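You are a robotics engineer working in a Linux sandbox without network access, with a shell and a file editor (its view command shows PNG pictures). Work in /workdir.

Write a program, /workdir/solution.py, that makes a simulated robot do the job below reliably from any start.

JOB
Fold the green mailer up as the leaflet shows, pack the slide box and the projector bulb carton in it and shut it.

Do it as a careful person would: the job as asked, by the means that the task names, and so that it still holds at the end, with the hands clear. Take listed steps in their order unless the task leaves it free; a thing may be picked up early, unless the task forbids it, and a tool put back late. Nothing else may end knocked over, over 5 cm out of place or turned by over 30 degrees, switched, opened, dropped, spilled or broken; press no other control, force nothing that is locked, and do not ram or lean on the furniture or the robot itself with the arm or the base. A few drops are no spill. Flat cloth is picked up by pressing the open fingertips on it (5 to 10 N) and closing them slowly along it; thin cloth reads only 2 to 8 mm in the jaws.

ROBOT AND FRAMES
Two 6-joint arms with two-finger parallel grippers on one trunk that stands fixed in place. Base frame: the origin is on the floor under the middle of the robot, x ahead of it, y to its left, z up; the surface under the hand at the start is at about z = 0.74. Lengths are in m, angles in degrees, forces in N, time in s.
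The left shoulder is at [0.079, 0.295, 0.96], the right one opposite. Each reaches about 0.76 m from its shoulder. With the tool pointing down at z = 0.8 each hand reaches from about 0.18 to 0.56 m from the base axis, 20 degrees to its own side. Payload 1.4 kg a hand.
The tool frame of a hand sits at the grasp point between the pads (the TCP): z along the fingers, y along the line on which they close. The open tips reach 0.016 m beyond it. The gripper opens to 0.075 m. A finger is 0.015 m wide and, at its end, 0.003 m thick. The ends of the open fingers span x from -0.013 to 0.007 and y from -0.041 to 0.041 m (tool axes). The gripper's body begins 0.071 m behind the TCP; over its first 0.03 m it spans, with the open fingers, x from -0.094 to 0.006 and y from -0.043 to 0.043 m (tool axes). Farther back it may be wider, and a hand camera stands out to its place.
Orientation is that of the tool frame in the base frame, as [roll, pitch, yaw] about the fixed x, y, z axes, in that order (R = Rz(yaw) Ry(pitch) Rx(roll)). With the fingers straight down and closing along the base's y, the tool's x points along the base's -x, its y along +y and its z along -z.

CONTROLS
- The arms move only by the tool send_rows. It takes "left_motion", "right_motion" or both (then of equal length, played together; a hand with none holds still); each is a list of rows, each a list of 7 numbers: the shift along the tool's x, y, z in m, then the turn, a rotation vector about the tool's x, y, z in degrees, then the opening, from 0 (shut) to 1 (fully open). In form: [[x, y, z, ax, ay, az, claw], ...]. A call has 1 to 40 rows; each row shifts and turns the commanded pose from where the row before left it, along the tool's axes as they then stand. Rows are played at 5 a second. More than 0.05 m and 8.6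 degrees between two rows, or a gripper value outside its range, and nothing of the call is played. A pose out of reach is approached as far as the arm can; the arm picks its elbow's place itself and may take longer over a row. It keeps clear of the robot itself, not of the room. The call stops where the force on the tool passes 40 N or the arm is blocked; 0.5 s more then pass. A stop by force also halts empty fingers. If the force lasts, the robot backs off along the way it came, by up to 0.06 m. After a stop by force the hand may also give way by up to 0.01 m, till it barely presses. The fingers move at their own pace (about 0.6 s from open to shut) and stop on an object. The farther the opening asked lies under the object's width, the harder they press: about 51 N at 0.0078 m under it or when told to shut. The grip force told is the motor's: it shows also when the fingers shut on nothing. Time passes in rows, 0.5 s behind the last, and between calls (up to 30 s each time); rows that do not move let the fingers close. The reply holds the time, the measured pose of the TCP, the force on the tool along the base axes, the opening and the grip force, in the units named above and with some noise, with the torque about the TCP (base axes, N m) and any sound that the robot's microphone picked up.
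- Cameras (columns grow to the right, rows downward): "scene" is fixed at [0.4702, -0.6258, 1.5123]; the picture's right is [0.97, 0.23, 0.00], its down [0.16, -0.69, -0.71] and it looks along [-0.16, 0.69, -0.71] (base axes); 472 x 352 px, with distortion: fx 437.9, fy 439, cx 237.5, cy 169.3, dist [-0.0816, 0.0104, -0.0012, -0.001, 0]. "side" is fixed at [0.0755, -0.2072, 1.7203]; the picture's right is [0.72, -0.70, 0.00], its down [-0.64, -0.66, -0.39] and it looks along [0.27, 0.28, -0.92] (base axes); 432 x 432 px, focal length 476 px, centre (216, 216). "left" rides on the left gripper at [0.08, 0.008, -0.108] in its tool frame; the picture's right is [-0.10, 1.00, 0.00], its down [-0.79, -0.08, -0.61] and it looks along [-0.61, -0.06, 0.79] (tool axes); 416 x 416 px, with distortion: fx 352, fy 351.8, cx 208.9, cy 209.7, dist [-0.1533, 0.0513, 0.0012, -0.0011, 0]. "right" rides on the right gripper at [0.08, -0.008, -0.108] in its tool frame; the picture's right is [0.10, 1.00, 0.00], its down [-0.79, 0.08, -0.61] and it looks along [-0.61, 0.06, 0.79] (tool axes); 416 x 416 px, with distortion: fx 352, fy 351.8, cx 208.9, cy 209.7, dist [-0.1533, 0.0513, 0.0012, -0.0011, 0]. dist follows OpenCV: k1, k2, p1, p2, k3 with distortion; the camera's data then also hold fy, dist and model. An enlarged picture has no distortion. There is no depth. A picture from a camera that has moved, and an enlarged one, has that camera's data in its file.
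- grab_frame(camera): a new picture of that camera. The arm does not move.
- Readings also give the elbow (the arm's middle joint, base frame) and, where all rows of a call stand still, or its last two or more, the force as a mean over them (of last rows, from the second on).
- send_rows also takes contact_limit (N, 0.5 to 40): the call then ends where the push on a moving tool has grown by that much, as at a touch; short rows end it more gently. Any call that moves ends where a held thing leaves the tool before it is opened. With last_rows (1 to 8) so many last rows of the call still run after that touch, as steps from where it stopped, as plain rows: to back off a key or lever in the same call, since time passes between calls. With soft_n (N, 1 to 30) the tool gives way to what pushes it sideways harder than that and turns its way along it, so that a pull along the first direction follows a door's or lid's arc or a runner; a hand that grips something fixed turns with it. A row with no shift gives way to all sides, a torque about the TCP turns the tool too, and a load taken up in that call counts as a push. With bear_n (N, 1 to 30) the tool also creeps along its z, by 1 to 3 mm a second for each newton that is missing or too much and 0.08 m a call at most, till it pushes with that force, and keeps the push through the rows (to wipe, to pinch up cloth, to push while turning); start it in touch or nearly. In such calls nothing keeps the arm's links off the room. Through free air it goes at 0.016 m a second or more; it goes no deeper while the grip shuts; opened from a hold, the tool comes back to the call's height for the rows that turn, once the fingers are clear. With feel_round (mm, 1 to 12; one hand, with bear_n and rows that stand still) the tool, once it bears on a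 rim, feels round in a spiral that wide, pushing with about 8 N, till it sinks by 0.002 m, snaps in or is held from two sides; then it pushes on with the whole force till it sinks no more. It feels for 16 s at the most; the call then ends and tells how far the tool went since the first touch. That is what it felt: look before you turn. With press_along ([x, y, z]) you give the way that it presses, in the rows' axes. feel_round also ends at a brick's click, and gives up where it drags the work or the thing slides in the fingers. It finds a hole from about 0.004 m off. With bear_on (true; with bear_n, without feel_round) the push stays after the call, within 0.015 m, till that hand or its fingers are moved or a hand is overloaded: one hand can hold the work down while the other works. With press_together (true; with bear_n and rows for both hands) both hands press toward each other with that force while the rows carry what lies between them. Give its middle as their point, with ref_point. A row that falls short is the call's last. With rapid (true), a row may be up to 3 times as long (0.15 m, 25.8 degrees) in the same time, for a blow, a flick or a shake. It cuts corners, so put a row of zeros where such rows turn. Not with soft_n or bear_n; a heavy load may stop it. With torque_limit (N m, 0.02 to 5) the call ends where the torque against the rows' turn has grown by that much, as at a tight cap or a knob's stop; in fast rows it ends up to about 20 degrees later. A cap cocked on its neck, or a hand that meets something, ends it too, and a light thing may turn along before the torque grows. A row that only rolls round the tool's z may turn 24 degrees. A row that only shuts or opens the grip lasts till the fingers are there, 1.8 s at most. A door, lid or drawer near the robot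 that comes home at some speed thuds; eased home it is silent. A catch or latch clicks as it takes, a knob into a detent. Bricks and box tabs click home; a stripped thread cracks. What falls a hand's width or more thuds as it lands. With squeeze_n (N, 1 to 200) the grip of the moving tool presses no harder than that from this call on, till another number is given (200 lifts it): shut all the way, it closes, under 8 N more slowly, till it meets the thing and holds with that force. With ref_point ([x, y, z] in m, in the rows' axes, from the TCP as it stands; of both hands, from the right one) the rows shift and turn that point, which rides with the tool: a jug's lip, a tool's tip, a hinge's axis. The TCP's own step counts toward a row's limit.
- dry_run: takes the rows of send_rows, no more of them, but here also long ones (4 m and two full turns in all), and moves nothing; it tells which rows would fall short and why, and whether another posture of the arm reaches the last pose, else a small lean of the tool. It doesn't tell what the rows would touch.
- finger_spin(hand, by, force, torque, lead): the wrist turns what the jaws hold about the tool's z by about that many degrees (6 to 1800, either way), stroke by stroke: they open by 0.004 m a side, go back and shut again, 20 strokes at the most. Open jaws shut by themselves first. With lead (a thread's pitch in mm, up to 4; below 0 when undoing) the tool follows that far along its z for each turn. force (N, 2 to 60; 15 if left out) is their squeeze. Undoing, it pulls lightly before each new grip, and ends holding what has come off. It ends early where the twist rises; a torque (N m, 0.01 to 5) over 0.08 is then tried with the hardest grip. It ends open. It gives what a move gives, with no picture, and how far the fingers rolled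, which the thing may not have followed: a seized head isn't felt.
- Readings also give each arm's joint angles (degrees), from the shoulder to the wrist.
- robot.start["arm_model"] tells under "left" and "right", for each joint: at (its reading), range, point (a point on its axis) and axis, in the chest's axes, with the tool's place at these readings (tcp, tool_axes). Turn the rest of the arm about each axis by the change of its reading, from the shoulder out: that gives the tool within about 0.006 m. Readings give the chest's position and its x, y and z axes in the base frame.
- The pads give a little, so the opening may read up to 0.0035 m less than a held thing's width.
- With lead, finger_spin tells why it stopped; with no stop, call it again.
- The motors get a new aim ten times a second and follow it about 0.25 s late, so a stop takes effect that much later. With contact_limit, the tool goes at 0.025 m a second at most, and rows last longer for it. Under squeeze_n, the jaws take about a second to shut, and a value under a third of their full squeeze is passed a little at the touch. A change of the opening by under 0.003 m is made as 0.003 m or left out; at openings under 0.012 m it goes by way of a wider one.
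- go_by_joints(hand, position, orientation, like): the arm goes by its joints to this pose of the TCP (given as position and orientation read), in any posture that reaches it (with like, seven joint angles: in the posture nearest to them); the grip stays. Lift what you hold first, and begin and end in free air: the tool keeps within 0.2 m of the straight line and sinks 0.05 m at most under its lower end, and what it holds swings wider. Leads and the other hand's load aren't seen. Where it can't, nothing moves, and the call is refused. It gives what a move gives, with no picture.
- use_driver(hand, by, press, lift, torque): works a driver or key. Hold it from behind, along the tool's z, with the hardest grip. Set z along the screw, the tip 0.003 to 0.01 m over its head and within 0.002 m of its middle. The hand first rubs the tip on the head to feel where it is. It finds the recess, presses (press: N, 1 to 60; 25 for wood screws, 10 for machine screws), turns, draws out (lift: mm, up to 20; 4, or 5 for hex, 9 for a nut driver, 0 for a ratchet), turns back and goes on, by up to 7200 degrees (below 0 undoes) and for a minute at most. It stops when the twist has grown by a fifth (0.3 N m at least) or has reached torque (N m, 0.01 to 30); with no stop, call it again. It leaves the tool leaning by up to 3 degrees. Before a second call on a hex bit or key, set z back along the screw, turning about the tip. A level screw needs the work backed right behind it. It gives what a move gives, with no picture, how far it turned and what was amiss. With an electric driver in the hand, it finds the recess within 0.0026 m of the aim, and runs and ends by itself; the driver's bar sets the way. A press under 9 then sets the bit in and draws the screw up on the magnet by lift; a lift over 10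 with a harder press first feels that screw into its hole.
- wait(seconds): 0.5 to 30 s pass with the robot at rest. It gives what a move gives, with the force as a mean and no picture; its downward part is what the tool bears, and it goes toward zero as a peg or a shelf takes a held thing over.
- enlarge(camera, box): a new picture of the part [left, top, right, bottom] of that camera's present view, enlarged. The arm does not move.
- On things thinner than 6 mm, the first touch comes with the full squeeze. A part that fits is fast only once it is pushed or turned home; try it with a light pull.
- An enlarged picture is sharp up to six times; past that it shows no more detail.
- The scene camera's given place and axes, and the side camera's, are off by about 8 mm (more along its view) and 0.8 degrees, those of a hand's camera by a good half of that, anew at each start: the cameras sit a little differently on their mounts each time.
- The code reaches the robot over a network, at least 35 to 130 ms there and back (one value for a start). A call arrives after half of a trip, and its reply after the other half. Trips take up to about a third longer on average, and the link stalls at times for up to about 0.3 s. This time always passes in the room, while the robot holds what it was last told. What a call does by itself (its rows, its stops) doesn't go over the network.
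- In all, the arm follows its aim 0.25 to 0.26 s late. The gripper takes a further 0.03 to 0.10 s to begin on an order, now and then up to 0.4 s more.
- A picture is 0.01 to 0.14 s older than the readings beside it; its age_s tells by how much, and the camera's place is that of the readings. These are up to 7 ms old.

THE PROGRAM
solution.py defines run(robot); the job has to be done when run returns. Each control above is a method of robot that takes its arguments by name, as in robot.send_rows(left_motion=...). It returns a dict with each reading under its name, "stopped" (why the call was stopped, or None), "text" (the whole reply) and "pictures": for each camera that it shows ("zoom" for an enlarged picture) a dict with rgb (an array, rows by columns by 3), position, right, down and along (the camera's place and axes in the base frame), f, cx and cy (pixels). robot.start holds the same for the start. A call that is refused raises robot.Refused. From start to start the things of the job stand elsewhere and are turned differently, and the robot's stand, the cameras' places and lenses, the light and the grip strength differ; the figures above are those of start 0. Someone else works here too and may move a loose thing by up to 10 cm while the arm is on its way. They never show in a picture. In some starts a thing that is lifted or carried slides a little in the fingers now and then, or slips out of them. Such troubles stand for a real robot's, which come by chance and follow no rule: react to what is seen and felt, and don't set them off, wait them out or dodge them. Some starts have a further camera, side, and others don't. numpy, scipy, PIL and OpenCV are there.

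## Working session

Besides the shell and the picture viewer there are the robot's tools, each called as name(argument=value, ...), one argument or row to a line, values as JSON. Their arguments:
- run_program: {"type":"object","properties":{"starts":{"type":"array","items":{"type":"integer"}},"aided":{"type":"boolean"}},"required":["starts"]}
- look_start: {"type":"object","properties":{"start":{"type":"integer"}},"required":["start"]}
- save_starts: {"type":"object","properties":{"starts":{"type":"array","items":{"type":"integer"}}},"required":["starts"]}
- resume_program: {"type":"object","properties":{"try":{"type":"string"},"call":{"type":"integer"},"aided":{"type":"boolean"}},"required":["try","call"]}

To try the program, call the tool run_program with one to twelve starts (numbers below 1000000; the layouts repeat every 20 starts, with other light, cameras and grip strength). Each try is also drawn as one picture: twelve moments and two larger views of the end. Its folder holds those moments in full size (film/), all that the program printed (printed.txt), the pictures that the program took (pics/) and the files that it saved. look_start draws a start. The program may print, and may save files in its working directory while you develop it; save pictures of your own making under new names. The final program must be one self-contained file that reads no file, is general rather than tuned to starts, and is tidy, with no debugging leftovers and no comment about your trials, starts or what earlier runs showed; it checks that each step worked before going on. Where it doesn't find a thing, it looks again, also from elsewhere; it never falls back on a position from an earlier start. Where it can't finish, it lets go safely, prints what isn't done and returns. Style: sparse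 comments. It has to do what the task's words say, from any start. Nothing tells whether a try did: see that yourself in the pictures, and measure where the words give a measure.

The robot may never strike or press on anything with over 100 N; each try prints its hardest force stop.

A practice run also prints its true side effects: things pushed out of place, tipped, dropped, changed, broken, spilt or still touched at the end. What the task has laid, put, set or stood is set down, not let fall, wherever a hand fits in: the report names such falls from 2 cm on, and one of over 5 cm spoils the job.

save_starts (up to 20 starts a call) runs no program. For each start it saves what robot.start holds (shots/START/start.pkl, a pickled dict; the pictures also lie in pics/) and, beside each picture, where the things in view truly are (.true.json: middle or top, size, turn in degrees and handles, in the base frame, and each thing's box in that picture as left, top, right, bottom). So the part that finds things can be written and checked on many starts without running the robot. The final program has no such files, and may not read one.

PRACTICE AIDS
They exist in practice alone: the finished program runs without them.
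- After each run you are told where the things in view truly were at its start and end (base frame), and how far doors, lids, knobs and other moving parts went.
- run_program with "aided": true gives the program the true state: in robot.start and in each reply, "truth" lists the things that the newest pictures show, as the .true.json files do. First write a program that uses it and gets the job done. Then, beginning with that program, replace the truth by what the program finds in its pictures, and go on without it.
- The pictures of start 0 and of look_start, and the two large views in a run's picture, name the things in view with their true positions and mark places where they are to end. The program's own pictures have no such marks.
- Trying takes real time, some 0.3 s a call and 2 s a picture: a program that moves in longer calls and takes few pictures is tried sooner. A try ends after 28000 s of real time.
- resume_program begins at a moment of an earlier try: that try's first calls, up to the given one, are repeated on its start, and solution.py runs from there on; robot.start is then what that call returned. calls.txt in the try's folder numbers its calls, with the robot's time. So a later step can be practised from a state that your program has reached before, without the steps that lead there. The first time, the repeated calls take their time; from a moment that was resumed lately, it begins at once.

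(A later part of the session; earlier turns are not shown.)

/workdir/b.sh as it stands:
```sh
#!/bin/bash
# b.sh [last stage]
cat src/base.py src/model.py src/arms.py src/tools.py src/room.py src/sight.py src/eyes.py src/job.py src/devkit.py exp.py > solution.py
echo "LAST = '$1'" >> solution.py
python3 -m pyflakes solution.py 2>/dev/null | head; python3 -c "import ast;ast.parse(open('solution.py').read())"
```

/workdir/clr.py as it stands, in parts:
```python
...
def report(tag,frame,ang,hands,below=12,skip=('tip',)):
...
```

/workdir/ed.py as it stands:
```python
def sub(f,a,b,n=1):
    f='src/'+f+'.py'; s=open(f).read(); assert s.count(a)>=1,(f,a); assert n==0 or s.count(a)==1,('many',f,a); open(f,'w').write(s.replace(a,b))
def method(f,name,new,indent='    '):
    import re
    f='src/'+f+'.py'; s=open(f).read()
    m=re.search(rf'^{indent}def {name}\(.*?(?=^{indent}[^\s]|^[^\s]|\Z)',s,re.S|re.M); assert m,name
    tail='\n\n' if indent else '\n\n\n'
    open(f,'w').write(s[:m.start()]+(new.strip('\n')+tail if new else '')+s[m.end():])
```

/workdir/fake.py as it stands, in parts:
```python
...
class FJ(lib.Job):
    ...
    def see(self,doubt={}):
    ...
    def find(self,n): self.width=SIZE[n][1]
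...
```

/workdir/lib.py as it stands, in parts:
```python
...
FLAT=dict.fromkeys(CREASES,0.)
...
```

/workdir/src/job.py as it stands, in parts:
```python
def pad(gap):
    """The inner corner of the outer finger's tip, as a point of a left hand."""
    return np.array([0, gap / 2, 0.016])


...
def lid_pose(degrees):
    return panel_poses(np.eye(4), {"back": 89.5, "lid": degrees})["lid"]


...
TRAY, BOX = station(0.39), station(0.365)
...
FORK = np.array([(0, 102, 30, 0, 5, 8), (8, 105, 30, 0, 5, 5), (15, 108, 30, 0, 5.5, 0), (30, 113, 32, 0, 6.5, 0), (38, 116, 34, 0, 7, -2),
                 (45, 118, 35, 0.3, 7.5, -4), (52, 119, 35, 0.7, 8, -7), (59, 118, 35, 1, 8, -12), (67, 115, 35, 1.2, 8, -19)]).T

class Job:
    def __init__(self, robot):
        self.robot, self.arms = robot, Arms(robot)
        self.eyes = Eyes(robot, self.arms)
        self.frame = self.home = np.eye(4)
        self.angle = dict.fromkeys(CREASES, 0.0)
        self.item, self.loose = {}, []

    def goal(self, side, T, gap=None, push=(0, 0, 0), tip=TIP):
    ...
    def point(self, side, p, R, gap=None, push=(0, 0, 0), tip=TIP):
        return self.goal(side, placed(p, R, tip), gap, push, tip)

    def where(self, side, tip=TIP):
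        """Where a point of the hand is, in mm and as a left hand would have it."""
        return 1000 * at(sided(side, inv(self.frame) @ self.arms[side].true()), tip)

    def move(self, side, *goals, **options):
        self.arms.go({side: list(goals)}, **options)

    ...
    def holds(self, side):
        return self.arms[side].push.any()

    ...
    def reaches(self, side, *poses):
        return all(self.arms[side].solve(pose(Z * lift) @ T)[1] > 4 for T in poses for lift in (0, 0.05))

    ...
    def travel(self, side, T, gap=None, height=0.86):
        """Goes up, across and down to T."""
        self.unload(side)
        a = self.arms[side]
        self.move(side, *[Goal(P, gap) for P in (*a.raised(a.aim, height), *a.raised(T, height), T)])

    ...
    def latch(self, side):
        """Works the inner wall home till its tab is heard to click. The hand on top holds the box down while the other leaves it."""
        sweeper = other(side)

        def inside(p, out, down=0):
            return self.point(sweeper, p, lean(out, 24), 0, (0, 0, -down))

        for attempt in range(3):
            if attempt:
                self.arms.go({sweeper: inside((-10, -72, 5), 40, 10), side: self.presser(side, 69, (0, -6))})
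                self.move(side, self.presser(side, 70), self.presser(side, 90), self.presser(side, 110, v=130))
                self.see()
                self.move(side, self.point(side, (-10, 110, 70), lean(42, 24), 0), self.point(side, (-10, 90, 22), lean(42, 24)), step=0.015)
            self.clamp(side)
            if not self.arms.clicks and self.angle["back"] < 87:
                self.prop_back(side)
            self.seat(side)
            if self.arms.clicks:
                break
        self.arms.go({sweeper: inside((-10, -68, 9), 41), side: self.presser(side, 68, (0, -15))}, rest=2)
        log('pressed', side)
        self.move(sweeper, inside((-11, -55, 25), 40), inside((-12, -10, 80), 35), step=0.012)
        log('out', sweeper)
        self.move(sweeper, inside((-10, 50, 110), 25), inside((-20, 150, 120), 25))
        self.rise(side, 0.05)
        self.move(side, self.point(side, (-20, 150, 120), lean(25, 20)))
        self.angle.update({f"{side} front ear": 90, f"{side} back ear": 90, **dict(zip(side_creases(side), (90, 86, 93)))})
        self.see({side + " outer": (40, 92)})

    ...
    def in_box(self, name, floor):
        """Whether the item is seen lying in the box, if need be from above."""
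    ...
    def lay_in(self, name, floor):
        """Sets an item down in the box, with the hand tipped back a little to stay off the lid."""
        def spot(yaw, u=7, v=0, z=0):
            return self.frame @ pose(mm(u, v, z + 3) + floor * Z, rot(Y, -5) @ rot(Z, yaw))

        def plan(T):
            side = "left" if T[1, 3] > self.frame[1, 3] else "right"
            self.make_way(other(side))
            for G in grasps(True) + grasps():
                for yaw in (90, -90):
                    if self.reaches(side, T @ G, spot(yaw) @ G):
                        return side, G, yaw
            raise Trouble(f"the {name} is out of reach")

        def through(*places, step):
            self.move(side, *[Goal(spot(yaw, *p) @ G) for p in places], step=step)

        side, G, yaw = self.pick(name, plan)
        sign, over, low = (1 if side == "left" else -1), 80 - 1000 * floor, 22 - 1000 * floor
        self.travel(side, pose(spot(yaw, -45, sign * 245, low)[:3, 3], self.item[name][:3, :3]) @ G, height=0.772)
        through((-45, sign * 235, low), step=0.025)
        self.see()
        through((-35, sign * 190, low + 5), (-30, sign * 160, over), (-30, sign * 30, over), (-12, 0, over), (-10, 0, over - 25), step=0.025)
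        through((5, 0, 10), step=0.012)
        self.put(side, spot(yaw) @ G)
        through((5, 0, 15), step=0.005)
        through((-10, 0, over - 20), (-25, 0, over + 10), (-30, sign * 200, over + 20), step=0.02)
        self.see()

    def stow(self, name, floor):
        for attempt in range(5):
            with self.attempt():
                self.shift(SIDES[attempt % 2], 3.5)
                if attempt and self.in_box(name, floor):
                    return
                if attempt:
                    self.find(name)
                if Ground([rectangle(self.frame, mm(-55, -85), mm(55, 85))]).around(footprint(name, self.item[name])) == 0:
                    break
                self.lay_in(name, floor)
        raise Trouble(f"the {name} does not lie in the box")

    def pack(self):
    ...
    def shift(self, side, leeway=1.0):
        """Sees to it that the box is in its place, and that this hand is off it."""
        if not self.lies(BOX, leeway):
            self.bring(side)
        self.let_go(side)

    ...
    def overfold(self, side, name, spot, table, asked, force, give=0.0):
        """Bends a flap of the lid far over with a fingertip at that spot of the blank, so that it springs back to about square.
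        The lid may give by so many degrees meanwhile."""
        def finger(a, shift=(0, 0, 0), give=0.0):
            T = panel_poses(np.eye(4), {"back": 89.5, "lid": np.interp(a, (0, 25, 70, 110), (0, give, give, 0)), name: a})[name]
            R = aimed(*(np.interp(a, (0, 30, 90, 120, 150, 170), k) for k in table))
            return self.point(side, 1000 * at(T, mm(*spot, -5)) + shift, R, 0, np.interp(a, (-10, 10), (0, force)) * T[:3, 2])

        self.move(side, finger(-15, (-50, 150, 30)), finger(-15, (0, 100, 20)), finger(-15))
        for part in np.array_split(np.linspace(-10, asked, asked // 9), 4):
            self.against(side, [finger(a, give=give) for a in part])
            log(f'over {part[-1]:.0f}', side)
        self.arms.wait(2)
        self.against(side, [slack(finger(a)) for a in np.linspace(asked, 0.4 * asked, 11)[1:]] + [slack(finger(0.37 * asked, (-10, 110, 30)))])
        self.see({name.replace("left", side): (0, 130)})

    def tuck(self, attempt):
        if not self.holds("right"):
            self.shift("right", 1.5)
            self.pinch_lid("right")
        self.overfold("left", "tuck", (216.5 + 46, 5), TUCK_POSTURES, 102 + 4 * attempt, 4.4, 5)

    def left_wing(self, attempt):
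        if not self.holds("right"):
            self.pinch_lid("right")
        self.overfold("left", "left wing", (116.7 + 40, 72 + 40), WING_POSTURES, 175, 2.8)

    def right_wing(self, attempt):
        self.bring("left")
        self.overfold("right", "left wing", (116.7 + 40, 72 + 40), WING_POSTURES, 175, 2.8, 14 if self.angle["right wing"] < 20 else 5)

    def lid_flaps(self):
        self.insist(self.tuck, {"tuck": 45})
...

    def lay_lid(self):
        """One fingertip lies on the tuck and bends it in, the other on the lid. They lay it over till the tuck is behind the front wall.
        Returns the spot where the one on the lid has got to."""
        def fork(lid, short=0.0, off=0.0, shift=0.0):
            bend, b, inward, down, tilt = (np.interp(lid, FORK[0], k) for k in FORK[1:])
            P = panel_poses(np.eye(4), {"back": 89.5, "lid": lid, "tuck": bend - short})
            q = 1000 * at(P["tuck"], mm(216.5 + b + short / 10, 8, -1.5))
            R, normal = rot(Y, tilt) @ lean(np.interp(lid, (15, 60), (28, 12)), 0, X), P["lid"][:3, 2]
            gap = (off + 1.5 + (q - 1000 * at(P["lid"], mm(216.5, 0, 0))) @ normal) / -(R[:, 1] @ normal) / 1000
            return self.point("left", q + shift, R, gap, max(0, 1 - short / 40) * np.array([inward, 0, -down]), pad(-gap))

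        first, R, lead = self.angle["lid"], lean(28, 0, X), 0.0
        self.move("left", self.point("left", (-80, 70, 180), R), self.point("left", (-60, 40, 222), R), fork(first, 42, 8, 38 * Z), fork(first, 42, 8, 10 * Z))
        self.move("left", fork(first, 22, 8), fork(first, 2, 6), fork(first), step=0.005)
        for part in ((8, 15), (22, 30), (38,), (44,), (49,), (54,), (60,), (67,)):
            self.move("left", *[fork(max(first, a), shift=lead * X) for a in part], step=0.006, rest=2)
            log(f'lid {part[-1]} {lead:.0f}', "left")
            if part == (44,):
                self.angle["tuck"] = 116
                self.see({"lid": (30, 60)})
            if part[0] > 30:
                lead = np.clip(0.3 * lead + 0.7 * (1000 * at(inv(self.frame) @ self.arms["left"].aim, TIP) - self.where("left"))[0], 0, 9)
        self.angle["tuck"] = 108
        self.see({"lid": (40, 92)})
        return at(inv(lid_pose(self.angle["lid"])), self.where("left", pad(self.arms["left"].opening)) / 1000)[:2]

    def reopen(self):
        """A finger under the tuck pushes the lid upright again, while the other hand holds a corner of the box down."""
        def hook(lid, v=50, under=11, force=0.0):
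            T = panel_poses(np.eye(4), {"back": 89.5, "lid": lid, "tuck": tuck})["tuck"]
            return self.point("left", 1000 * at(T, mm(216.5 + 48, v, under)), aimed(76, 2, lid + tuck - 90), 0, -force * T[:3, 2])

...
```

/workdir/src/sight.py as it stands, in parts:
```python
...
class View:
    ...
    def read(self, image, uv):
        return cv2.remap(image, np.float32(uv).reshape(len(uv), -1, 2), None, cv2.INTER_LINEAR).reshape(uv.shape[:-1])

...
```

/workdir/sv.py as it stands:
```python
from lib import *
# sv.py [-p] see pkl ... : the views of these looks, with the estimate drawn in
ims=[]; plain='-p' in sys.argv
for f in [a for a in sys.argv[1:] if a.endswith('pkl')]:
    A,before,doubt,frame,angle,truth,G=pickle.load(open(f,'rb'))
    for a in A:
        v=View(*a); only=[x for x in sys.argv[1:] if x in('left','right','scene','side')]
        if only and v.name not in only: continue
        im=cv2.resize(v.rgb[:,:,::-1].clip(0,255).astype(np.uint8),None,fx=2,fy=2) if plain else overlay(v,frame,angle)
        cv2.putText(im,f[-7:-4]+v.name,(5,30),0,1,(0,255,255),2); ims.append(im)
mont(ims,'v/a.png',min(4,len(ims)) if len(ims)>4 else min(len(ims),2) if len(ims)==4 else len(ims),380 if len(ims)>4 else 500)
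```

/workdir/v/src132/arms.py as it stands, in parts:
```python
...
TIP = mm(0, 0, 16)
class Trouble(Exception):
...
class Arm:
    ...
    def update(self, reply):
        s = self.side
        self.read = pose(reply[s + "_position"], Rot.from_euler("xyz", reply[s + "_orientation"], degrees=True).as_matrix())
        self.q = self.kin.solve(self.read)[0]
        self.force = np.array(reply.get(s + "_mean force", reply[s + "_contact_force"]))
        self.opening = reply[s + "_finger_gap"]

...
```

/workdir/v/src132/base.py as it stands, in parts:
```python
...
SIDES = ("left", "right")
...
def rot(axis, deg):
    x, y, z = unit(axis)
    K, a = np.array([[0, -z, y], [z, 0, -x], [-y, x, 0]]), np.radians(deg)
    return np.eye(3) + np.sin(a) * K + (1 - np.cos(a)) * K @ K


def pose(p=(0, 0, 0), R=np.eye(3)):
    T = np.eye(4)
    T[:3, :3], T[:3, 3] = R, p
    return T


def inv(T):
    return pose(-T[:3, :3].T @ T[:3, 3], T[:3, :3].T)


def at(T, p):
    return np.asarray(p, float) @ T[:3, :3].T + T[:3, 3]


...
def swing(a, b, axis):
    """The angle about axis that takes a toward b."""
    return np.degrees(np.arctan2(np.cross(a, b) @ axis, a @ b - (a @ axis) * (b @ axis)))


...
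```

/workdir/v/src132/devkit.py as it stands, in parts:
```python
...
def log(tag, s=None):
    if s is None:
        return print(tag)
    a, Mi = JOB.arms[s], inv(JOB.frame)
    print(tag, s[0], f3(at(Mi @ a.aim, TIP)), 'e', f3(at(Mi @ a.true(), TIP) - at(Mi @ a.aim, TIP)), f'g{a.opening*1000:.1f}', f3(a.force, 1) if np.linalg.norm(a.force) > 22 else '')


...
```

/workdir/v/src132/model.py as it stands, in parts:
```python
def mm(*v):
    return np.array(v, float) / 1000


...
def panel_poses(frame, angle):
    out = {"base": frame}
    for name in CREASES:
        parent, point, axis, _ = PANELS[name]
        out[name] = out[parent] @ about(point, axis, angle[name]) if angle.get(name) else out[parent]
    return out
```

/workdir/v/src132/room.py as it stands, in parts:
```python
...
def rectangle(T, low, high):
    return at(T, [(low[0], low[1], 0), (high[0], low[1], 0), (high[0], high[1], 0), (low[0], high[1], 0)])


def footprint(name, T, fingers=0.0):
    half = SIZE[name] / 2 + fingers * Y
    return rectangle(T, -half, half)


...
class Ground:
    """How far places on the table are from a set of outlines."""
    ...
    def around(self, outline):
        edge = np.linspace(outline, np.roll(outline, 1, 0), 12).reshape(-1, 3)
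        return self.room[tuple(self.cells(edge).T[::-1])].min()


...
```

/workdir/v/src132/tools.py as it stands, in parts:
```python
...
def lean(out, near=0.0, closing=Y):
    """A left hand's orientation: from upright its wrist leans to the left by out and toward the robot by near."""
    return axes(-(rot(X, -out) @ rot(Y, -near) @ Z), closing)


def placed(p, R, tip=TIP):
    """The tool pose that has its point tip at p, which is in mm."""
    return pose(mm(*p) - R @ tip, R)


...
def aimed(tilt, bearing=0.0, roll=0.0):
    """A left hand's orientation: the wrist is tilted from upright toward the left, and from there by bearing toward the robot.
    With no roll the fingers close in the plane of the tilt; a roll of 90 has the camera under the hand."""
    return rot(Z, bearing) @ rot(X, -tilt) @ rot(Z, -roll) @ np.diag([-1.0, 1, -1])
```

```bash
cd /workdir; cat ed.py; head -14 runs/135_start34/log.txt | cut -c1-140; mkdir -p v/src135; cp src/{base,model,arms,tools,room,sight,eyes,job,devkit}.py v/src135/
cat > /tmp/e1.py <<'E'
from ed import *
sub('job','''        self.travel(side, pose(spot(yaw, -45, sign * 245, low)[:3, 3], self.item[name][:3, :3]) @ G, height=0.772)
''','''        beside = spot(yaw, -45, sign * 245, low)
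        unturned = pose(beside[:3, 3], self.item[name][:3, :3])
        self.travel(side, (unturned if self.reaches(side, unturned @ G) else beside) @ G, height=0.772)
''')
method('job','stow','''    def stow(self, name, floor):
        for attempt in range(6):
            with self.attempt():
                self.shift(SIDES[attempt % 2], 3.5)
                if attempt and self.in_box(name, floor):
                    return
                if attempt:
                    self.find(name)
                if attempt == 5 or Ground([rectangle(self.frame, mm(-55, -85), mm(55, 85))]).around(footprint(name, self.item[name])) == 0:
                    break
                self.lay_in(name, floor)
        raise Trouble(f"the {name} does not lie in the box")
''')
sub('job','''        self.see({name.replace("left", side): (0, 130)})
''','''
    def look_at_wing(self, side):
        """From above, as from the side a wing is green on green."""
        self.move(side, self.point(side, (-30, 165, 165), aimed(30, 15)), self.point(side, (-35, 118, 190), aimed(0, 15)), rest=2)
        self.see({f"{side} wing": (0, 130), "lid": (-15, 25)})
        self.move(side, self.point(side, (-30, 190, 170), aimed(30, 15)))
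''')
sub('job','''102 + 4 * attempt, 4.4, 5)
''','''102 + 4 * attempt, 4.4, 5)
        self.see({"tuck": (0, 130)})
''')
sub('job','''WING_POSTURES, 175, 2.8)
''','''WING_POSTURES, 175, 2.8)
        self.look_at_wing("left")
''')
sub('job','''< 20 else 5)
''','''< 20 else 5)
        self.look_at_wing("right")
''')
method('job','lay_lid','''    def lay_lid(self):
        """One fingertip lies on the tuck and bends it in, the other on the lid. They lay it over till the tuck is behind the front wall.
        Returns the spot where the one on the lid has got to."""
        def fork(lid, short=0.0, off=0.0, shift=0.0):
            bend, b, inward, down, tilt = (np.interp(lid, FORK[0], k) for k in FORK[1:])
            P = panel_poses(np.eye(4), {"back": 89.5, "lid": lid, "tuck": bend - short})
            q = 1000 * at(P["tuck"], mm(216.5 + b + max(short, 0) / 10, 8, -1.5))
            R, normal = rot(Y, tilt) @ lean(np.interp(lid, (15, 60), (28, 12)), 0, X), P["lid"][:3, 2]
            gap = (off + 1.5 + (q - 1000 * at(P["lid"], mm(216.5, 0, 0))) @ normal) / -(R[:, 1] @ normal) / 1000
            return self.point("left", q + shift, R, gap, np.clip(1 - short / 40, 0, 1) * np.array([inward, 0, -down]), pad(-gap))

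        first, R, lead, more = self.angle["lid"], lean(28, 0, X), 0.0, 0.0
        self.move("left", self.point("left", (-80, 70, 180), R), self.point("left", (-60, 40, 222), R), fork(first, 42, 8, 38 * Z), fork(first, 42, 8, 10 * Z))
        self.move("left", fork(first, 22, 8), fork(first, 2, 6), *[fork(max(first, a)) for a in (0, 8, 15, 22)], step=0.005)
        stages, k = (30, 38, 44, 49, 54, 60, 67), 0
        while k < len(stages):
            lid, k = stages[k], k + 1
            self.move("left", fork(lid, -more, 0, lead * X), step=0.006, rest=2)
            log(f'lid {lid} {lead:.0f} {more:.0f}', "left")
            if lid < 55:
                self.angle["tuck"] = 116
                self.see({"lid": (20, 76), "tuck": (68, 124)})
                lack = (108 if self.angle["lid"] < 56 else 101) - self.angle["tuck"]
                if lack > 0 and more < 30:
                    more, k = more + min(lack, 10) + 5, min(k - 1, 1)
            if lid > 30:
                lead = np.clip(0.3 * lead + 0.7 * (1000 * at(inv(self.frame) @ self.arms["left"].aim, TIP) - self.where("left"))[0], 0, 9)
        self.angle["tuck"] = 108
        self.see({"lid": (40, 92)})
        return at(inv(lid_pose(self.angle["lid"])), self.where("left", pad(self.arms["left"].opening)) / 1000)[:2]
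''')
E
python3 - <<'E'
import sys; sys.path.insert(0,'/workdir'); exec(open('/tmp/e1.py').read())
E
grep -n 'def overfold' -A32 src/job.py | tail -22; cat fake.py | head -60
```

```text
def sub(f,a,b,n=1):
    f='src/'+f+'.py'; s=open(f).read(); assert s.count(a)>=1,(f,a); assert n==0 or s.count(a)==1,('many',f,a); open(f,'w').write(s.replace(a,b))
def method(f,name,new,indent='    '):
    import re
    f='src/'+f+'.py'; s=open(f).read()
    m=re.search(rf'^{indent}def {name}\(.*?(?=^{indent}[^\s]|^[^\s]|\Z)',s,re.S|re.M); assert m,name
    tail='\n\n' if indent else '\n\n\n'
    open(f,'w').write(s[:m.start()]+(new.strip('\n')+tail if new else '')+s[m.end():])
cams ['scene', 'right', 'left'] inject 1
survey [12, 11] 25 chi 0.51 0.88 [0 0 0] [-1 -0 -0 -0 -1 4] [-0 1 -1 -1 -2 -1]
== survey 59 t=77
 @62 item slide 1.00 [558 434 740] [-1 1 1 -0]
 @65 item bulb  1.00 [462 -127 740] [-2 -1 1 -0]
 @68 item bulb  1.00 [463 -128 740] [-1 -0 1 -0]
picked r [164 -192 9] e [0 -1 -5] g39.0 
put r [152 -336 9] e [-4 0 -5] g39.0 
 @76 item bulb  0.96 [450 -271 740] [-1 0 1 -0]
 @78 locate [292 62] 1   
lag [5 -14][-2 4 11] [-6 -12][0 4 8]
lag [2 -5][-1 6 11] [-5 -2][0 3 7]
lag [1 -2][-1 6 12] [-4 1][2 3 7]
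 @90 slide [308 -11] 0   
799-            log(f'over {part[-1]:.0f}', side)
800-        self.arms.wait(2)
801-        self.against(side, [slack(finger(a)) for a in np.linspace(asked, 0.4 * asked, 11)[1:]] + [slack(finger(0.37 * asked, (-10, 110, 30)))])
802-
803-    def look_at_wing(self, side):
804-        """From above, as from the side a wing is green on green."""
805-        self.move(side, self.point(side, (-30, 165, 165), aimed(30, 15)), self.point(side, (-35, 118, 190), aimed(0, 15)), rest=2)
806-        self.see({f"{side} wing": (0, 130), "lid": (-15, 25)})
807-        self.move(side, self.point(side, (-30, 190, 170), aimed(30, 15)))
808-
809-    def tuck(self, attempt):
810-        if not self.holds("right"):
811-            self.shift("right", 1.5)
812-            self.pinch_lid("right")
813-        self.overfold("left", "tuck", (216.5 + 46, 5), TUCK_POSTURES, 102 + 4 * attempt, 4.4, 5)
814-        self.see({"tuck": (0, 130)})
815-
816-    def left_wing(self, attempt):
817-        if not self.holds("right"):
818-            self.pinch_lid("right")
819-        self.overfold("left", "left wing", (116.7 + 40, 72 + 40), WING_POSTURES, 175, 2.8)
820-        self.look_at_wing("left")
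from lib import *
import lib, clr, builtins
G=lib.__dict__
G['f3']=lambda *a:''
for n in ("log_stop","log",'log_see','log_shot','log_item','log_survey','peek','log_lean'): G[n]=lambda *a,**k:None
exec(open('src/job.py').read(),G)
REC=[]; STAGE=['']
class FR:
    def __init__(s): s.start=pickle.load(open('shots/18/start.pkl','rb'))
def play(self,orders,**o):
    for s,r in orders.items():
        a=self[s]; a.cmd=a.read=r[-1][0]; a.q=a.kin.solve(a.read)[0]; a.opening=max(a.gap,JOB.width if a.gap==0 and o.get('squeeze_n') else 0)
    if STAGE[0].startswith('seat') and o.get('rest',1): pass
_order=lib.Arm.order
def order(self,T,gap,push,tip):
    r=_order(self,T,gap,push,tip); REC.append((STAGE[0],self.side,self.aim,max(gap,self.opening if gap==0 else 0),JOB.frame,dict(JOB.angle),self.solve(self.aim)[1],np.linalg.norm(turn_of(self.aim[:3,:3].T@T[:3,:3])))); return r
lib.Arm.order=order; lib.Arm.true=lambda s:s.__dict__.get('aim') if 'aim' in s.__dict__ else s.kin.chain(s.q)[0]
lib.Arms.play=play; lib.Arms.wait=lambda s,t:None
class FJ(lib.Job):
    width=0; off=np.eye(4); ear_rest=17; lids=[0,78,90,92]
    def see(self,doubt={}):
        f=sys._getframe(1).f_code.co_name
        for c,(lo,hi) in doubt.items():
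            if c=='left back ear' and f!='ear': v=self.ear_rest
            elif c=='back': v={'lift_back':54 if self.frame[0,3]>.29 else 30,'over_back':144 if lo>=100 else 84,'ear':63,'prop_back':84}[f]
            elif c=='front': v={'pry_front':22,'over_front':85,'ear':70}[f]
            elif c=='lid': v=self.lids.pop(0)
            else: v=57 if c=='tuck' else 97 if 'ear' in c or 'wing' in c else self.angle[c]
            self.angle[c]=v
    def slide(self,t):
        lib.Job.slide(self,t); self.frame=t@self.off
    def seat(self,side):
        lib.Job.seat(self,side); self.arms.clicks+=1
    def find(self,n): self.width=SIZE[n][1]
    def spot_item(self,n,T): self.k=getattr(self,'k',0)+1; return self.k%2==0
STAGES=[s.__name__ for _,s in lib.STEPS]
def dry(home=.305,off=np.eye(4),first='raise_back',last=None,**kw):
    global JOB
    REC.clear(); STAGE[0]=''; JOB=FJ(FR()); JOB.lids=[0,45,78,90,48,48,25,25,45,78,90,75,75,85,92]; JOB.__dict__.update(kw); JOB.off=off; JOB.home=station(home); JOB.frame=station(home+.02)@off; JOB.item={n:PARK[s] for n,s in zip(SIZE,SIDES)}
    JOB.retire(*SIDES); S=STAGES; JOB.drag(station(home))
    for n in S[S.index(first):S.index(last)+1 if last else None]:
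        STAGE[0]=n; JOB.width=0
        try: getattr(JOB,n)()
        except Trouble as e: builtins.print(n,'TROUBLE',e)
    return list(REC)
if __name__=='__main__':
    H=np.full((140,240),.2); who=np.full(H.shape,-1); S=STAGES
    for home in (.27,.305):
        R=dry(home); print(len(R))
        for n in S:
            r=[x for x in R if x[0]==n]
            if not r: continue
            pl=[];
            for x in r:
                P=np.vstack(list(clr.body(x[1],x[2],x[3])[0].values()))
                d=np.maximum(np.array([-1,-1,.80])-P[:,:3],P[:,:3]-[.16,1,.89]); pl.append((np.linalg.norm(np.maximum(d,0),axis=1)-P[:,3]).min())
                if n=='pack': continue
                for p in P[P[:,2]-P[:,3]<.82]:
                    k=int(p[3]/.005+.5); i,j=int((.75-p[0])/.005),int((.6-p[1])/.005); dd=p[3]**2-.005**2*(np.mgrid[-k:k+1,-k:k+1]**2).sum(0); h=np.where(dd>-1e-5,p[2]-np.sqrt(np.abs(dd))-.74,1); sl=np.s_[i-k:i+k+1,j-k:j+k+1]
                    who[sl]=np.where(h<H[sl],S.index(n),who[sl]); H[sl]=np.minimum(H[sl],h)
```

```bash
cd /workdir; cat > exp.py <<'E'


_log, _split = log, np.array_split
np.array_split = lambda a, n: _split(a, 9 if JOB.holds('left') and JOB.angle['left wing'] > 80 else n)
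def log(tag, s=None):
    _log(tag, s)
    if tag.startswith('over') and s == 'right':
        keep = JOB.frame, dict(JOB.angle)
        JOB.angle['right wing'] = max(0, int(tag[5:]))
        with suppress(Trouble):
            JOB.see({'lid': (-40, 50), 'right wing': (0, 172)})
        JOB.frame, JOB.angle = keep
FORK[1, 3:] = 96
E
sed -i 's/elif c==.lid.: v=self.lids.pop(0)/elif c=="lid": v={"look_at_wing":0,"lay_lid":48 if hi<80 else 78,"shut":90}[f]\n            elif c=="tuck" and f=="lay_lid": v=112/' fake.py; python3 fake.py | tail -26; ./b.sh
```

```text
2295
0.27 raise_back 359 spare 7 lean 0 plate 27
0.27 front_wall 175 spare 6 lean 0 plate 18
0.27 lid_flaps 339 spare 2 lean 2 plate 67
2127
0.305 raise_back 191 spare 7 lean 0 plate 61
0.305 front_wall 175 spare 6 lean 0 plate 18
0.305 lid_flaps 339 spare 2 lean 2 plate 67
[(0, 'survey'), (1, 'square'), (2, 'raise_back'), (3, 'back_wall'), (4, 'front_wall'), (5, 'ears'), (6, 'left_wall'), (7, 'right_wall'), (8, 'pack'), (9, 'lid_flaps'), (10, 'close')]
```

resume_program(
  try="135_start49",
  call=424,
  aided=true,
)

```text
start 49: the program ran to its end; ended at 1055 s after 311 calls; force stops 0; side effects: none; picture: runs/136_start49/film.png
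truly, at the start (base frame, m): green mailer middle [0.37, 0.002, 0.741], turned -107.0 degrees; slide box middle [0.516, 0.308, 0.749], turned -102.0 degrees; green mailer inside top [0.374, 0.001, 0.743], turned -107.0 degrees; projector bulb carton middle [0.555, -0.176, 0.749], turned -148.0 degrees; knurled panel nut middle [0.31, -0.409, 0.755], turned -90.0 degrees; worn impeller middle [0.32, 0.66, 0.753], turned -90.0 degrees; knurled panel nut middle [0.31, -0.351, 0.755], turned -90.0 degrees; cartridge fuse middle [0.371, -0.38, 0.761], turned -90.0 degrees; cartridge fuse middle [0.419, -0.38, 0.761], turned -90.0 degrees; scrap tray middle [0.5, 0.615, 0.754], turned -90.0 degrees; fuse parts board middle [0.4, -0.38, 0.752], turned -90.0 degrees; panel cover middle [0.308, -0.63, 0.751], turned -90.0 degrees; main plug middle [0.49, -0.38, 0.772], turned -90.0 degrees; green mailer right inner wall middle [0.314, -0.176, 0.741], turned to -0.0 degrees (shut 90.0, open 0.0); fuse panel middle [0.475, -0.63, 0.763], turned -90.0 degrees; green mailer right wall top middle [0.324, -0.143, 0.741], turned to -0.0 degrees (shut 90.0, open 0.0)
truly, at the end (base frame, m): green mailer middle [0.517, 0.001, 0.741], turned -119.0 degrees; slide box middle [0.518, -0.004, 0.752], turned 62.0 degrees; green mailer inside top [0.52, -0.001, 0.743], turned -119.0 degrees; projector bulb carton middle [0.517, -0.004, 0.771], turned -119.0 degrees; knurled panel nut middle [0.31, -0.409, 0.755], turned -90.0 degrees; knurled panel nut middle [0.31, -0.351, 0.755], turned -90.0 degrees; cartridge fuse middle [0.371, -0.38, 0.761], turned -90.0 degrees; cartridge fuse middle [0.419, -0.38, 0.761], turned -90.0 degrees; fuse parts board middle [0.4, -0.38, 0.752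], turned -90.0 degrees; main plug middle [0.49, -0.38, 0.772], turned -90.0 degrees; panel cover middle [0.308, -0.63, 0.751], turned -90.0 degrees; fuse panel middle [0.475, -0.63, 0.763], turned -90.0 degrees; scrap tray middle [0.5, 0.615, 0.754], turned -90.0 degrees; green mailer right wall top middle [0.478, -0.069, 0.807], turned to 83.9 degrees (shut 90.0, open 0.0); green mailer right lid wing middle [0.483, -0.058, 0.825], turned to 101.2 degrees (shut 90.0, open 0.0); green mailer right outer wall middle [0.476, -0.072, 0.774], turned to 89.6 degrees (shut 90.0, open 0.0)
truly, parts that move: green mailer right inner wall turns from 90 (shut) to 0 (open) degrees: -0 at the start, -0.1 to 107.3 on the way, 95.4 at the end; green mailer right wall top turns from 90 (shut) to 0 (open) degrees: -0 at the start, -1 to 99.1 on the way, 83.9 at the end; green mailer left inner wall turns from 90 (shut) to 0 (open) degrees: -0 at the start, -0.1 to 109.4 on the way, 99 at the end; green mailer back wall turns from 90 (shut) to 0 (open) degrees: -0 at the start, -0 to 101.6 on the way, 90.8 at the end; green mailer left back ear turns from 90 (shut) to 0 (open) degrees: 0 at the start, -15.2 to 169.3 on the way, 89.5 at the end; green mailer left outer wall turns from 90 (shut) to 0 (open) degrees: -0 at the start, -1.2 to 90.6 on the way, 89.7 at the end; green mailer right back ear turns from 90 (shut) to 0 (open) degrees: 0 at the start, -14.3 to 172 on the way, 90 at the end; green mailer front wall turns from 90 (shut) to 0 (open) degrees: 0 at the start, 0 to 144.6 on the way, 90.5 at the end
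```

```bash
cd /workdir; cut -c1-150 runs/136_start49/log.txt | head -90
```

```text
resuming pack 424 0.0
 @430 pinch_lid [377 1] 2   Lin=93?
over 12 l [42 5 211] e [-1 -1 1] g0.0 
over 46 l [12 5 198] e [-5 3 -5] g0.0 
over 80 l [1 5 175] e [-7 4 -11] g0.0 
over 102 l [5 5 160] e [-7 6 -12] g0.0 
 @440 tuck [379 1] 1   tu=60
over 31 l [36 109 105] e [-4 -2 1] g0.0 
over 82 l [14 82 105] e [-2 -3 1] g0.0 
over 134 l [20 48 105] e [3 -0 1] g0.0 
over 175 l [44 33 105] e [-1 2 -3] g0.0 
 @451 look_at_wing [380 3] 2   li=-0 Lwi=98
pinched l [-52 48 44] e [-1 -0 -1] g2.8 
 @461 pinch_front [378 1] 2   Lin=93/99
 @466 bring [366 -1] 0   
over 11 r [46 -112 105] e [-6 2 -4] g0.0 
 @471 log [368 2] 0   li=7? Rwi=43/16
over 31 r [27 -109 100] e [-7 0 -5] g0.0 
 @475 log [367 2] 0   li=3? Rwi=10
over 52 r [15 -101 97] e [-10 2 -3] g0.0 
 @479 log [368 2] 1   li=3? Rwi=15
over 72 r [8 -89 96] e [-7 -1 -6] g0.0 
 @483 log [368 3] 1   li=2? Rwi=26
over 93 r [8 -75 101] e [-6 -3 -10] g0.0 
 @487 log [369 5] 2   li=-5? Rwi=41
over 113 r [14 -61 105] e [-6 -4 -10] g0.0 
 @491 log [371 6] 3   li=-15? Rwi=88/56
over 134 r [20 -48 105] e [-2 -3 -7] g0.0 
 @495 log [372 7] 4   li=-20? Rwi=68
over 154 r [31 -38 105] e [2 -5 -5] g0.0 
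 @499 log [372 5] 4   li=-25/-15 Rwi=78/71
over 175 r [44 -33 105] e [8 -6 -2] g0.0 
 @503 log [372 4] 3 E[-1 -4 1]  li=-8 Rwi=72/24
 @509 look_at_wing [372 5] 2   li=-6 Rwi=23/30 Rto=86?
over 11 r [49 -112 105] e [-12 4 -2] g0.0 
 @515 log [372 5] 2   li=-4? Rwi=35 Rto=86/83
over 31 r [33 -109 104] e [-10 4 -1] g0.0 
 @519 log [371 5] 2   li=-4? Rwi=48
over 52 r [21 -101 103] e [-10 5 -4] g0.0 
 @523 log [370 5] 2   li=-4? Rwi=56
over 72 r [13 -89 102] e [-8 4 -5] g0.0 
 @527 log [370 5] 1   li=-5? Rwi=65
over 93 r [11 -75 104] e [-9 3 -6] g0.0 
 @531 log [370 6] 2   li=-7? Rwi=84
over 113 r [14 -61 105] e [-8 3 -6] g0.0 
 @535 log [371 7] 1   li=-13? Rwi=102
over 134 r [20 -48 105] e [-5 3 -6] g0.0 
 @539 log [370 3] 2   li=-15/-11 Rwi=75/121
over 154 r [31 -38 105] e [-3 3 -7] g0.0 
 @543 log [370 1] 1 E[-1 -5 0]  li=-16/-12 Rwi=139
over 175 r [44 -33 105] e [-5 3 -9] g0.0 
 @547 log [370 0] 1 E[-2 -6 0]  li=-17/-12 Rwi=155
 @553 look_at_wing [372 3] 1   li=-5 Rwi=74 Rto=86? Rin=93?
over 11 r [49 -112 105] e [-14 2 -3] g0.0 
 @559 log [372 4] 1   li=-5? Rwi=71 Rto=86/83 Rin=93/96
over 31 r [33 -109 104] e [-12 3 -3] g0.0 
 @563 log [371 4] 1   li=-4? Rwi=71
over 52 r [21 -101 103] e [-10 6 -3] g0.0 
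 @567 log [370 4] 1   li=-4? Rwi=71
over 72 r [13 -89 102] e [-8 7 -2] g0.0 
 @571 log [370 4] 1   li=-4? Rwi=75
over 93 r [11 -75 104] e [-5 6 0] g0.0 
 @575 log [370 5] 1   li=-4? Rwi=94
over 113 r [14 -61 105] e [-0 3 2] g0.0 
 @579 log [370 6] 1   li=-4 Rwi=113
over 134 r [20 -48 105] e [4 1 2] g0.0 
 @583 log [370 4] 1   li=-5 Rwi=138
over 154 r [31 -38 105] e [4 1 3] g0.0 
 @587 log [370 1] 1   li=-7 Rwi=157
over 175 r [44 -33 105] e [4 1 3] g0.0 
 @591 log [370 -1] 1 E[-1 -4 0]  li=-13/-9 Rwi=102/172 Rin=93?
 @597 look_at_wing [371 3] 1   li=-6 Rwi=102 Rto=86?
== lid_flaps 601 t=863
lid 30 0 0 l [-5 8 134] e [4 1 -4] g37.5 
 @608 lay_lid [367 4] 1   li=27 tu=112
lid 38 0 0 l [-12 8 123] e [1 2 -6] g42.1 
 @612 lay_lid [366 6] 1   li=41 tu=105
lid 38 0 8 l [-10 8 119] e [-2 0 -7] g42.1 
 @616 lay_lid [367 6] 1   li=44 tu=104
lid 38 1 17 l [-5 8 116] e [-7 1 -6] g39.8 
 @620 lay_lid [367 5] 1   li=48 tu=110
lid 44 5 17 l [-4 8 108] e [-11 3 -7] g44.6 
 @624 lay_lid [366 6] 1   li=55 tu=123/104
lid 49 9 17 l [-3 8 101] e [-9 4 -8] g48.3 
 @628 lay_lid [374 8] 1   li=62 tu=98
lid 38 9 24 l [5 8 114] e [-11 6 -14] g40.3 
 @632 lay_lid [387 9] 1   li=60 tu=115/102
lid 44 9 24 l [2 8 106] e [-11 7 -13] g43.5 
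 @636 lay_lid [403 12] 0   li=66 tu=113/90
lid 49 9 24 l [0 8 99] e [-9 9 -16] g43.5 
```

```bash
cd /workdir; cut -c1-150 runs/136_start49/log.txt | sed -n 91,125p; python3 sv.py -p runs/136_start49/see_{475,483,491,499}.pkl scene right
```

```text
 @640 lay_lid [408 14] -2 E[-12 -2 0] s0.4 li=71 tu=95/81
lid 38 9 35 l [9 8 112] e [-15 9 -22] g35.0 
 @644 lay_lid [410 18] -4 E[-21 -1 0] s0.3 li=20/71 tu=120/73
Drawing back, as the mailer is not where it should be.
 @654 locate [402 11] 5   li=45? tu=116? Lin=93?
 @657 shut [401 15] 5   li=44? tu=63 Lto=86? Rin=93/96
opened l [8 50 185] e [3 2 1] g0.0 
 @667 reopen [430 12] -9   li=33? tu=53? Lto=86/80 Lin=93/99
lid 30 0 0 l [-5 8 134] e [-12 8 -21] g39.8 
 @673 lay_lid [438 13] -11   li=54 tu=73 Rin=93?
lid 30 0 15 l [-0 8 128] e [-10 9 -20] g36.8 
 @677 lay_lid [453 11] -17   li=59 tu=72
lid 30 0 30 l [5 8 123] e [-11 7 -19] g33.8 
 @681 lay_lid [472 5] -23   li=63 tu=70
lid 38 0 30 l [-1 8 113] e [-12 5 -20] g37.0 
 @685 lay_lid [485 -2] -28   li=71 tu=68
lid 44 9 30 l [5 8 105] e [-9 5 -22] g40.0 
 @689 lay_lid [489 -3] -32 E[-20 -0 1] s0.3 li=24/77 tu=121/65
Drawing back, as the mailer is not where it should be.
 @698 locate [498 -7] -28   li=46? tu=116? Lto=86? Lin=93?
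 @701 shut [497 -4] -28   li=47 tu=63? Rin=93/96
~9 ~11 ~12 ~13 ~14 ~14 ~15 ~15 ~10 ~14 Drawing back, as the left hand cannot reach [0.502 0.145 0.851].
 @712 locate [502 -5] -29   li=46? Rin=93?
 @715 shut [501 -1] -29   li=46? tu=64
~9 ~11 ~12 ~13 ~15 ~15 Drawing back, as the left hand cannot reach [0.505 0.214 0.883].
 @726 locate [505 -3] -29   li=46?
TROUBLE the crease 'lid' does not stay folded
```

View /workdir/v/a.png

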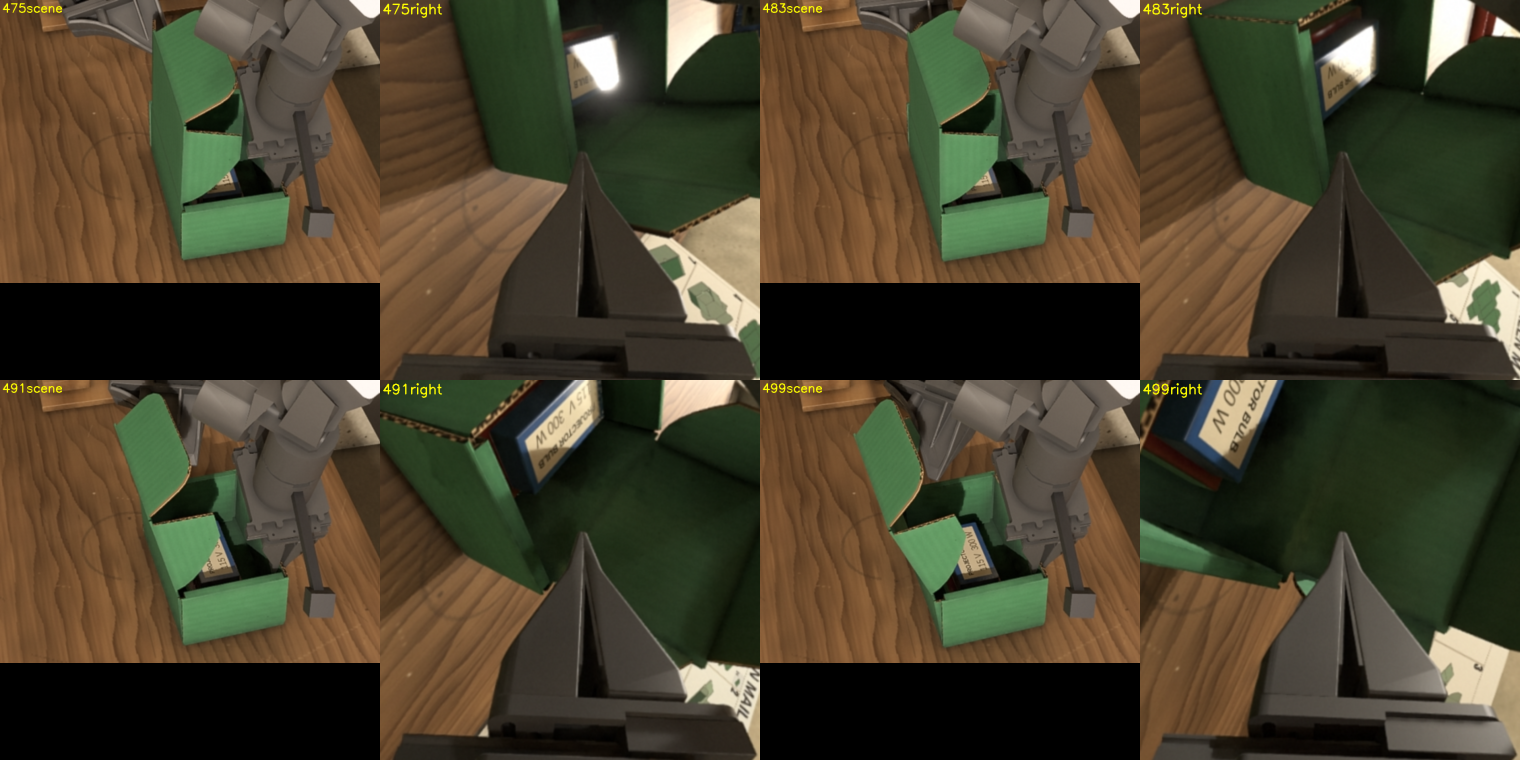

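```bash
cd /workdir; python3 sv.py -p runs/136_start49/see_{471,475,515,519,527,535,543,575}.pkl right
```

```text
(no output)
```

View /workdir/v/a.png

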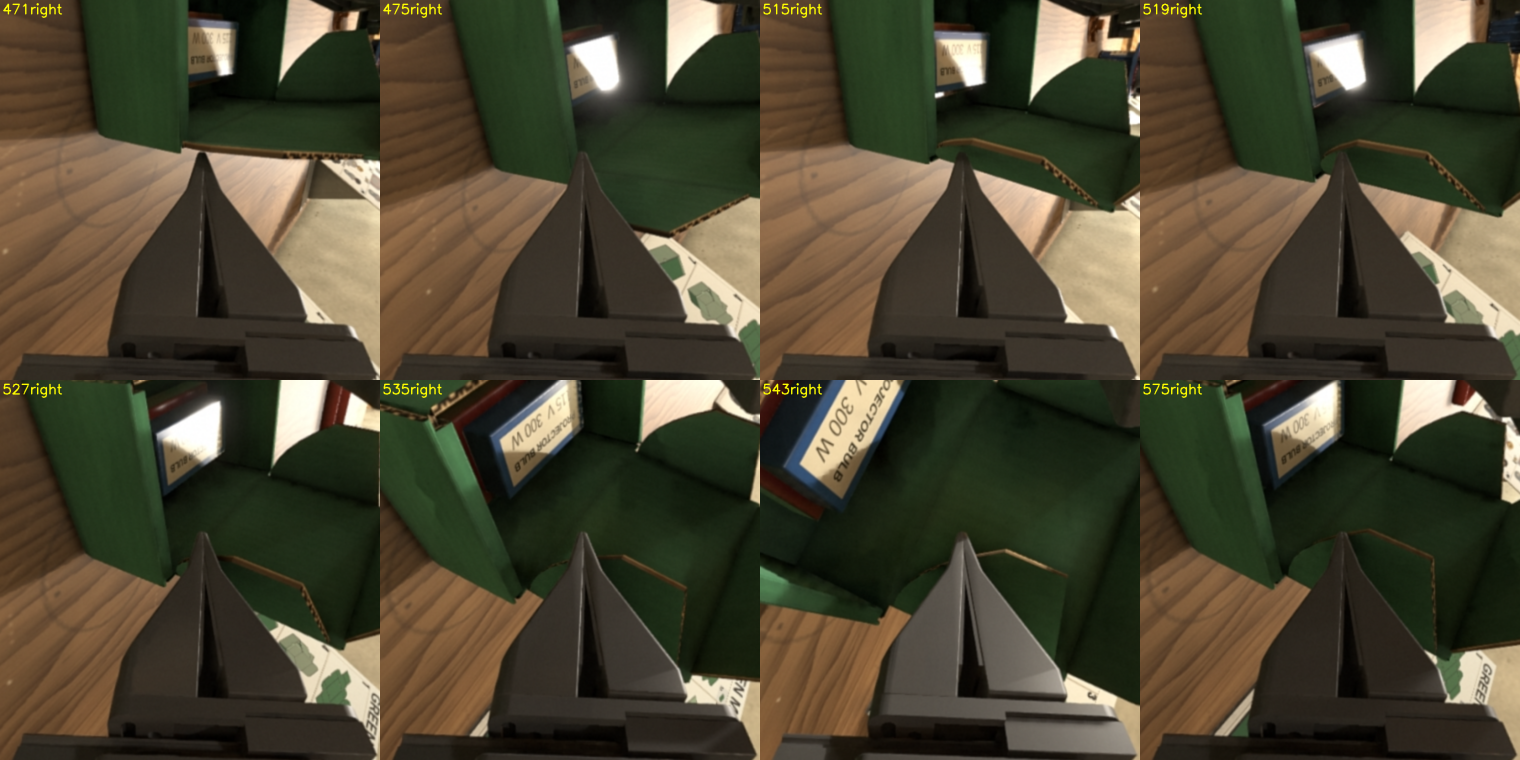

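```bash
cd /workdir; cat > g15.py <<'E'
from lib import *
import clr
exec(open('src/job.py').read().split('class Job')[0])
def fork(lid,bend,s,c,L,v=8,off=0):
    P = panel_poses(np.eye(4), {"back": 89.5, "lid": lid, "tuck": bend})
    q,r = 1000*at(P["tuck"], mm(216.5+s, v, -1.5)), 1000*at(P["lid"], mm(216.5-c, v, -1.5))
    tilt=swing(X,r-q,Y); gap=(np.linalg.norm(r-q)+off)/1000
    return BOX@placed(q,rot(Y,tilt)@lean(L,0,X),pad(-gap)),gap,tilt
A=dict(FLAT,back=90,front=89.5)
for sd in SIDES: A.update({sd+' outer':90,sd+' top':86,sd+' inner':94,sd+' front ear':90,sd+' back ear':90,sd+' wing':97})
for L in (28,36,44):
  for lid,bend,s,c in ((0,102,31,14),(0,102,31,20),(5,108,33,26),(8,116,34,30),(14,116,34,30),(30,116,34,30),(55,116,34,30),(64,114,34,30)):
    l=np.interp(lid,(15,60),(L,14))
    T,gap,tilt=fork(lid,bend,s,c,l)
    clr.report(f'L{l:.0f} lid{lid} c{c} gap{gap*1000:.0f} tilt{tilt:.0f}',BOX,dict(A,lid=lid,tuck=bend),{'left':(T,gap)},below=8)
E
python3 g15.py
```

```text
L28 lid0 c14 gap33 tilt16 | l q[32, 46, 58, 74, 58, -53] sp14 finger/lid:4 finger/tuck:5
L28 lid0 c20 gap35 tilt26 | l q[30, 59, 36, 91, 53, -56] sp-3 finger/lid:5 finger/tuck:6
L28 lid5 c26 gap38 tilt23 | l q[31, 52, 51, 81, 55, -54] sp7 finger/lid:5 finger/tuck:6
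L28 lid8 c30 gap37 tilt19 | l q[32, 46, 61, 73, 57, -53] sp15 finger/tuck:5 finger/lid:5
L28 lid14 c30 gap37 tilt13 | l q[34, 38, 74, 61, 60, -51] sp27 finger/tuck:5 finger/lid:5
L23 lid30 c30 gap37 tilt-3 | l q[41, 25, 96, 41, 74, -47] sp47 finger/tuck:5 finger/lid:5
L16 lid55 c30 gap37 tilt-28 | l q[55, 18, 120, 13, 103, -42] sp55 finger/tuck:5 finger/lid:6
L14 lid64 c30 gap38 tilt-36 | l q[60, 19, 125, 3, 111, -41] sp50 finger/tuck:6 finger/lid:6
L36 lid0 c14 gap33 tilt16 | l q[29, 40, 69, 64, 51, -53] sp24 finger/lid:3 finger/tuck:5
L36 lid0 c20 gap35 tilt26 | l q[28, 51, 54, 78, 47, -55] sp10 finger/lid:4 finger/tuck:5
L36 lid5 c26 gap38 tilt23 | l q[29, 45, 64, 70, 48, -54] sp18 finger/tuck:5 finger/lid:5
L36 lid8 c30 gap37 tilt19 | l q[30, 41, 72, 63, 50, -53] sp25 finger/tuck:4 finger/lid:5
L36 lid14 c30 gap37 tilt13 | l q[31, 34, 83, 52, 53, -51] sp36 finger/tuck:4 finger/lid:5
L29 lid30 c30 gap37 tilt-3 | l q[39, 22, 102, 35, 70, -48] sp53 finger/tuck:4 finger/lid:5
L16 lid55 c30 gap37 tilt-28 | l q[55, 18, 121, 12, 102, -42] sp54 finger/tuck:5 finger/lid:6
L14 lid64 c30 gap38 tilt-36 | l q[60, 19, 125, 3, 111, -41] sp50 finger/tuck:6 finger/lid:6
L44 lid0 c14 gap33 tilt16 | l q[27, 36, 79, 54, 45, -52] sp34 finger/lid:3 finger/tuck:4
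L44 lid0 c20 gap35 tilt26 | l q[25, 45, 67, 67, 40, -53] sp21 finger/lid:4 finger/tuck:4
L44 lid5 c26 gap38 tilt23 | l q[26, 40, 75, 60, 42, -52] sp28 finger/tuck:4 finger/lid:4
L44 lid8 c30 gap37 tilt19 | l q[27, 37, 82, 53, 43, -51] sp35 finger/tuck:3 finger/lid:4
L44 lid14 c30 gap37 tilt13 | l q[29, 30, 92, 43, 46, -50] sp44 finger/tuck:3 finger/lid:4
L34 lid30 c30 gap37 tilt-3 | l q[37, 20, 106, 29, 65, -48] sp59 finger/tuck:4 finger/lid:5
L17 lid55 c30 gap37 tilt-28 | l q[55, 17, 121, 11, 101, -43] sp54 finger/tuck:5 finger/lid:6
L14 lid64 c30 gap38 tilt-36 | l q[60, 19, 125, 3, 111, -41] sp50 finger/tuck:6 finger/lid:6
```

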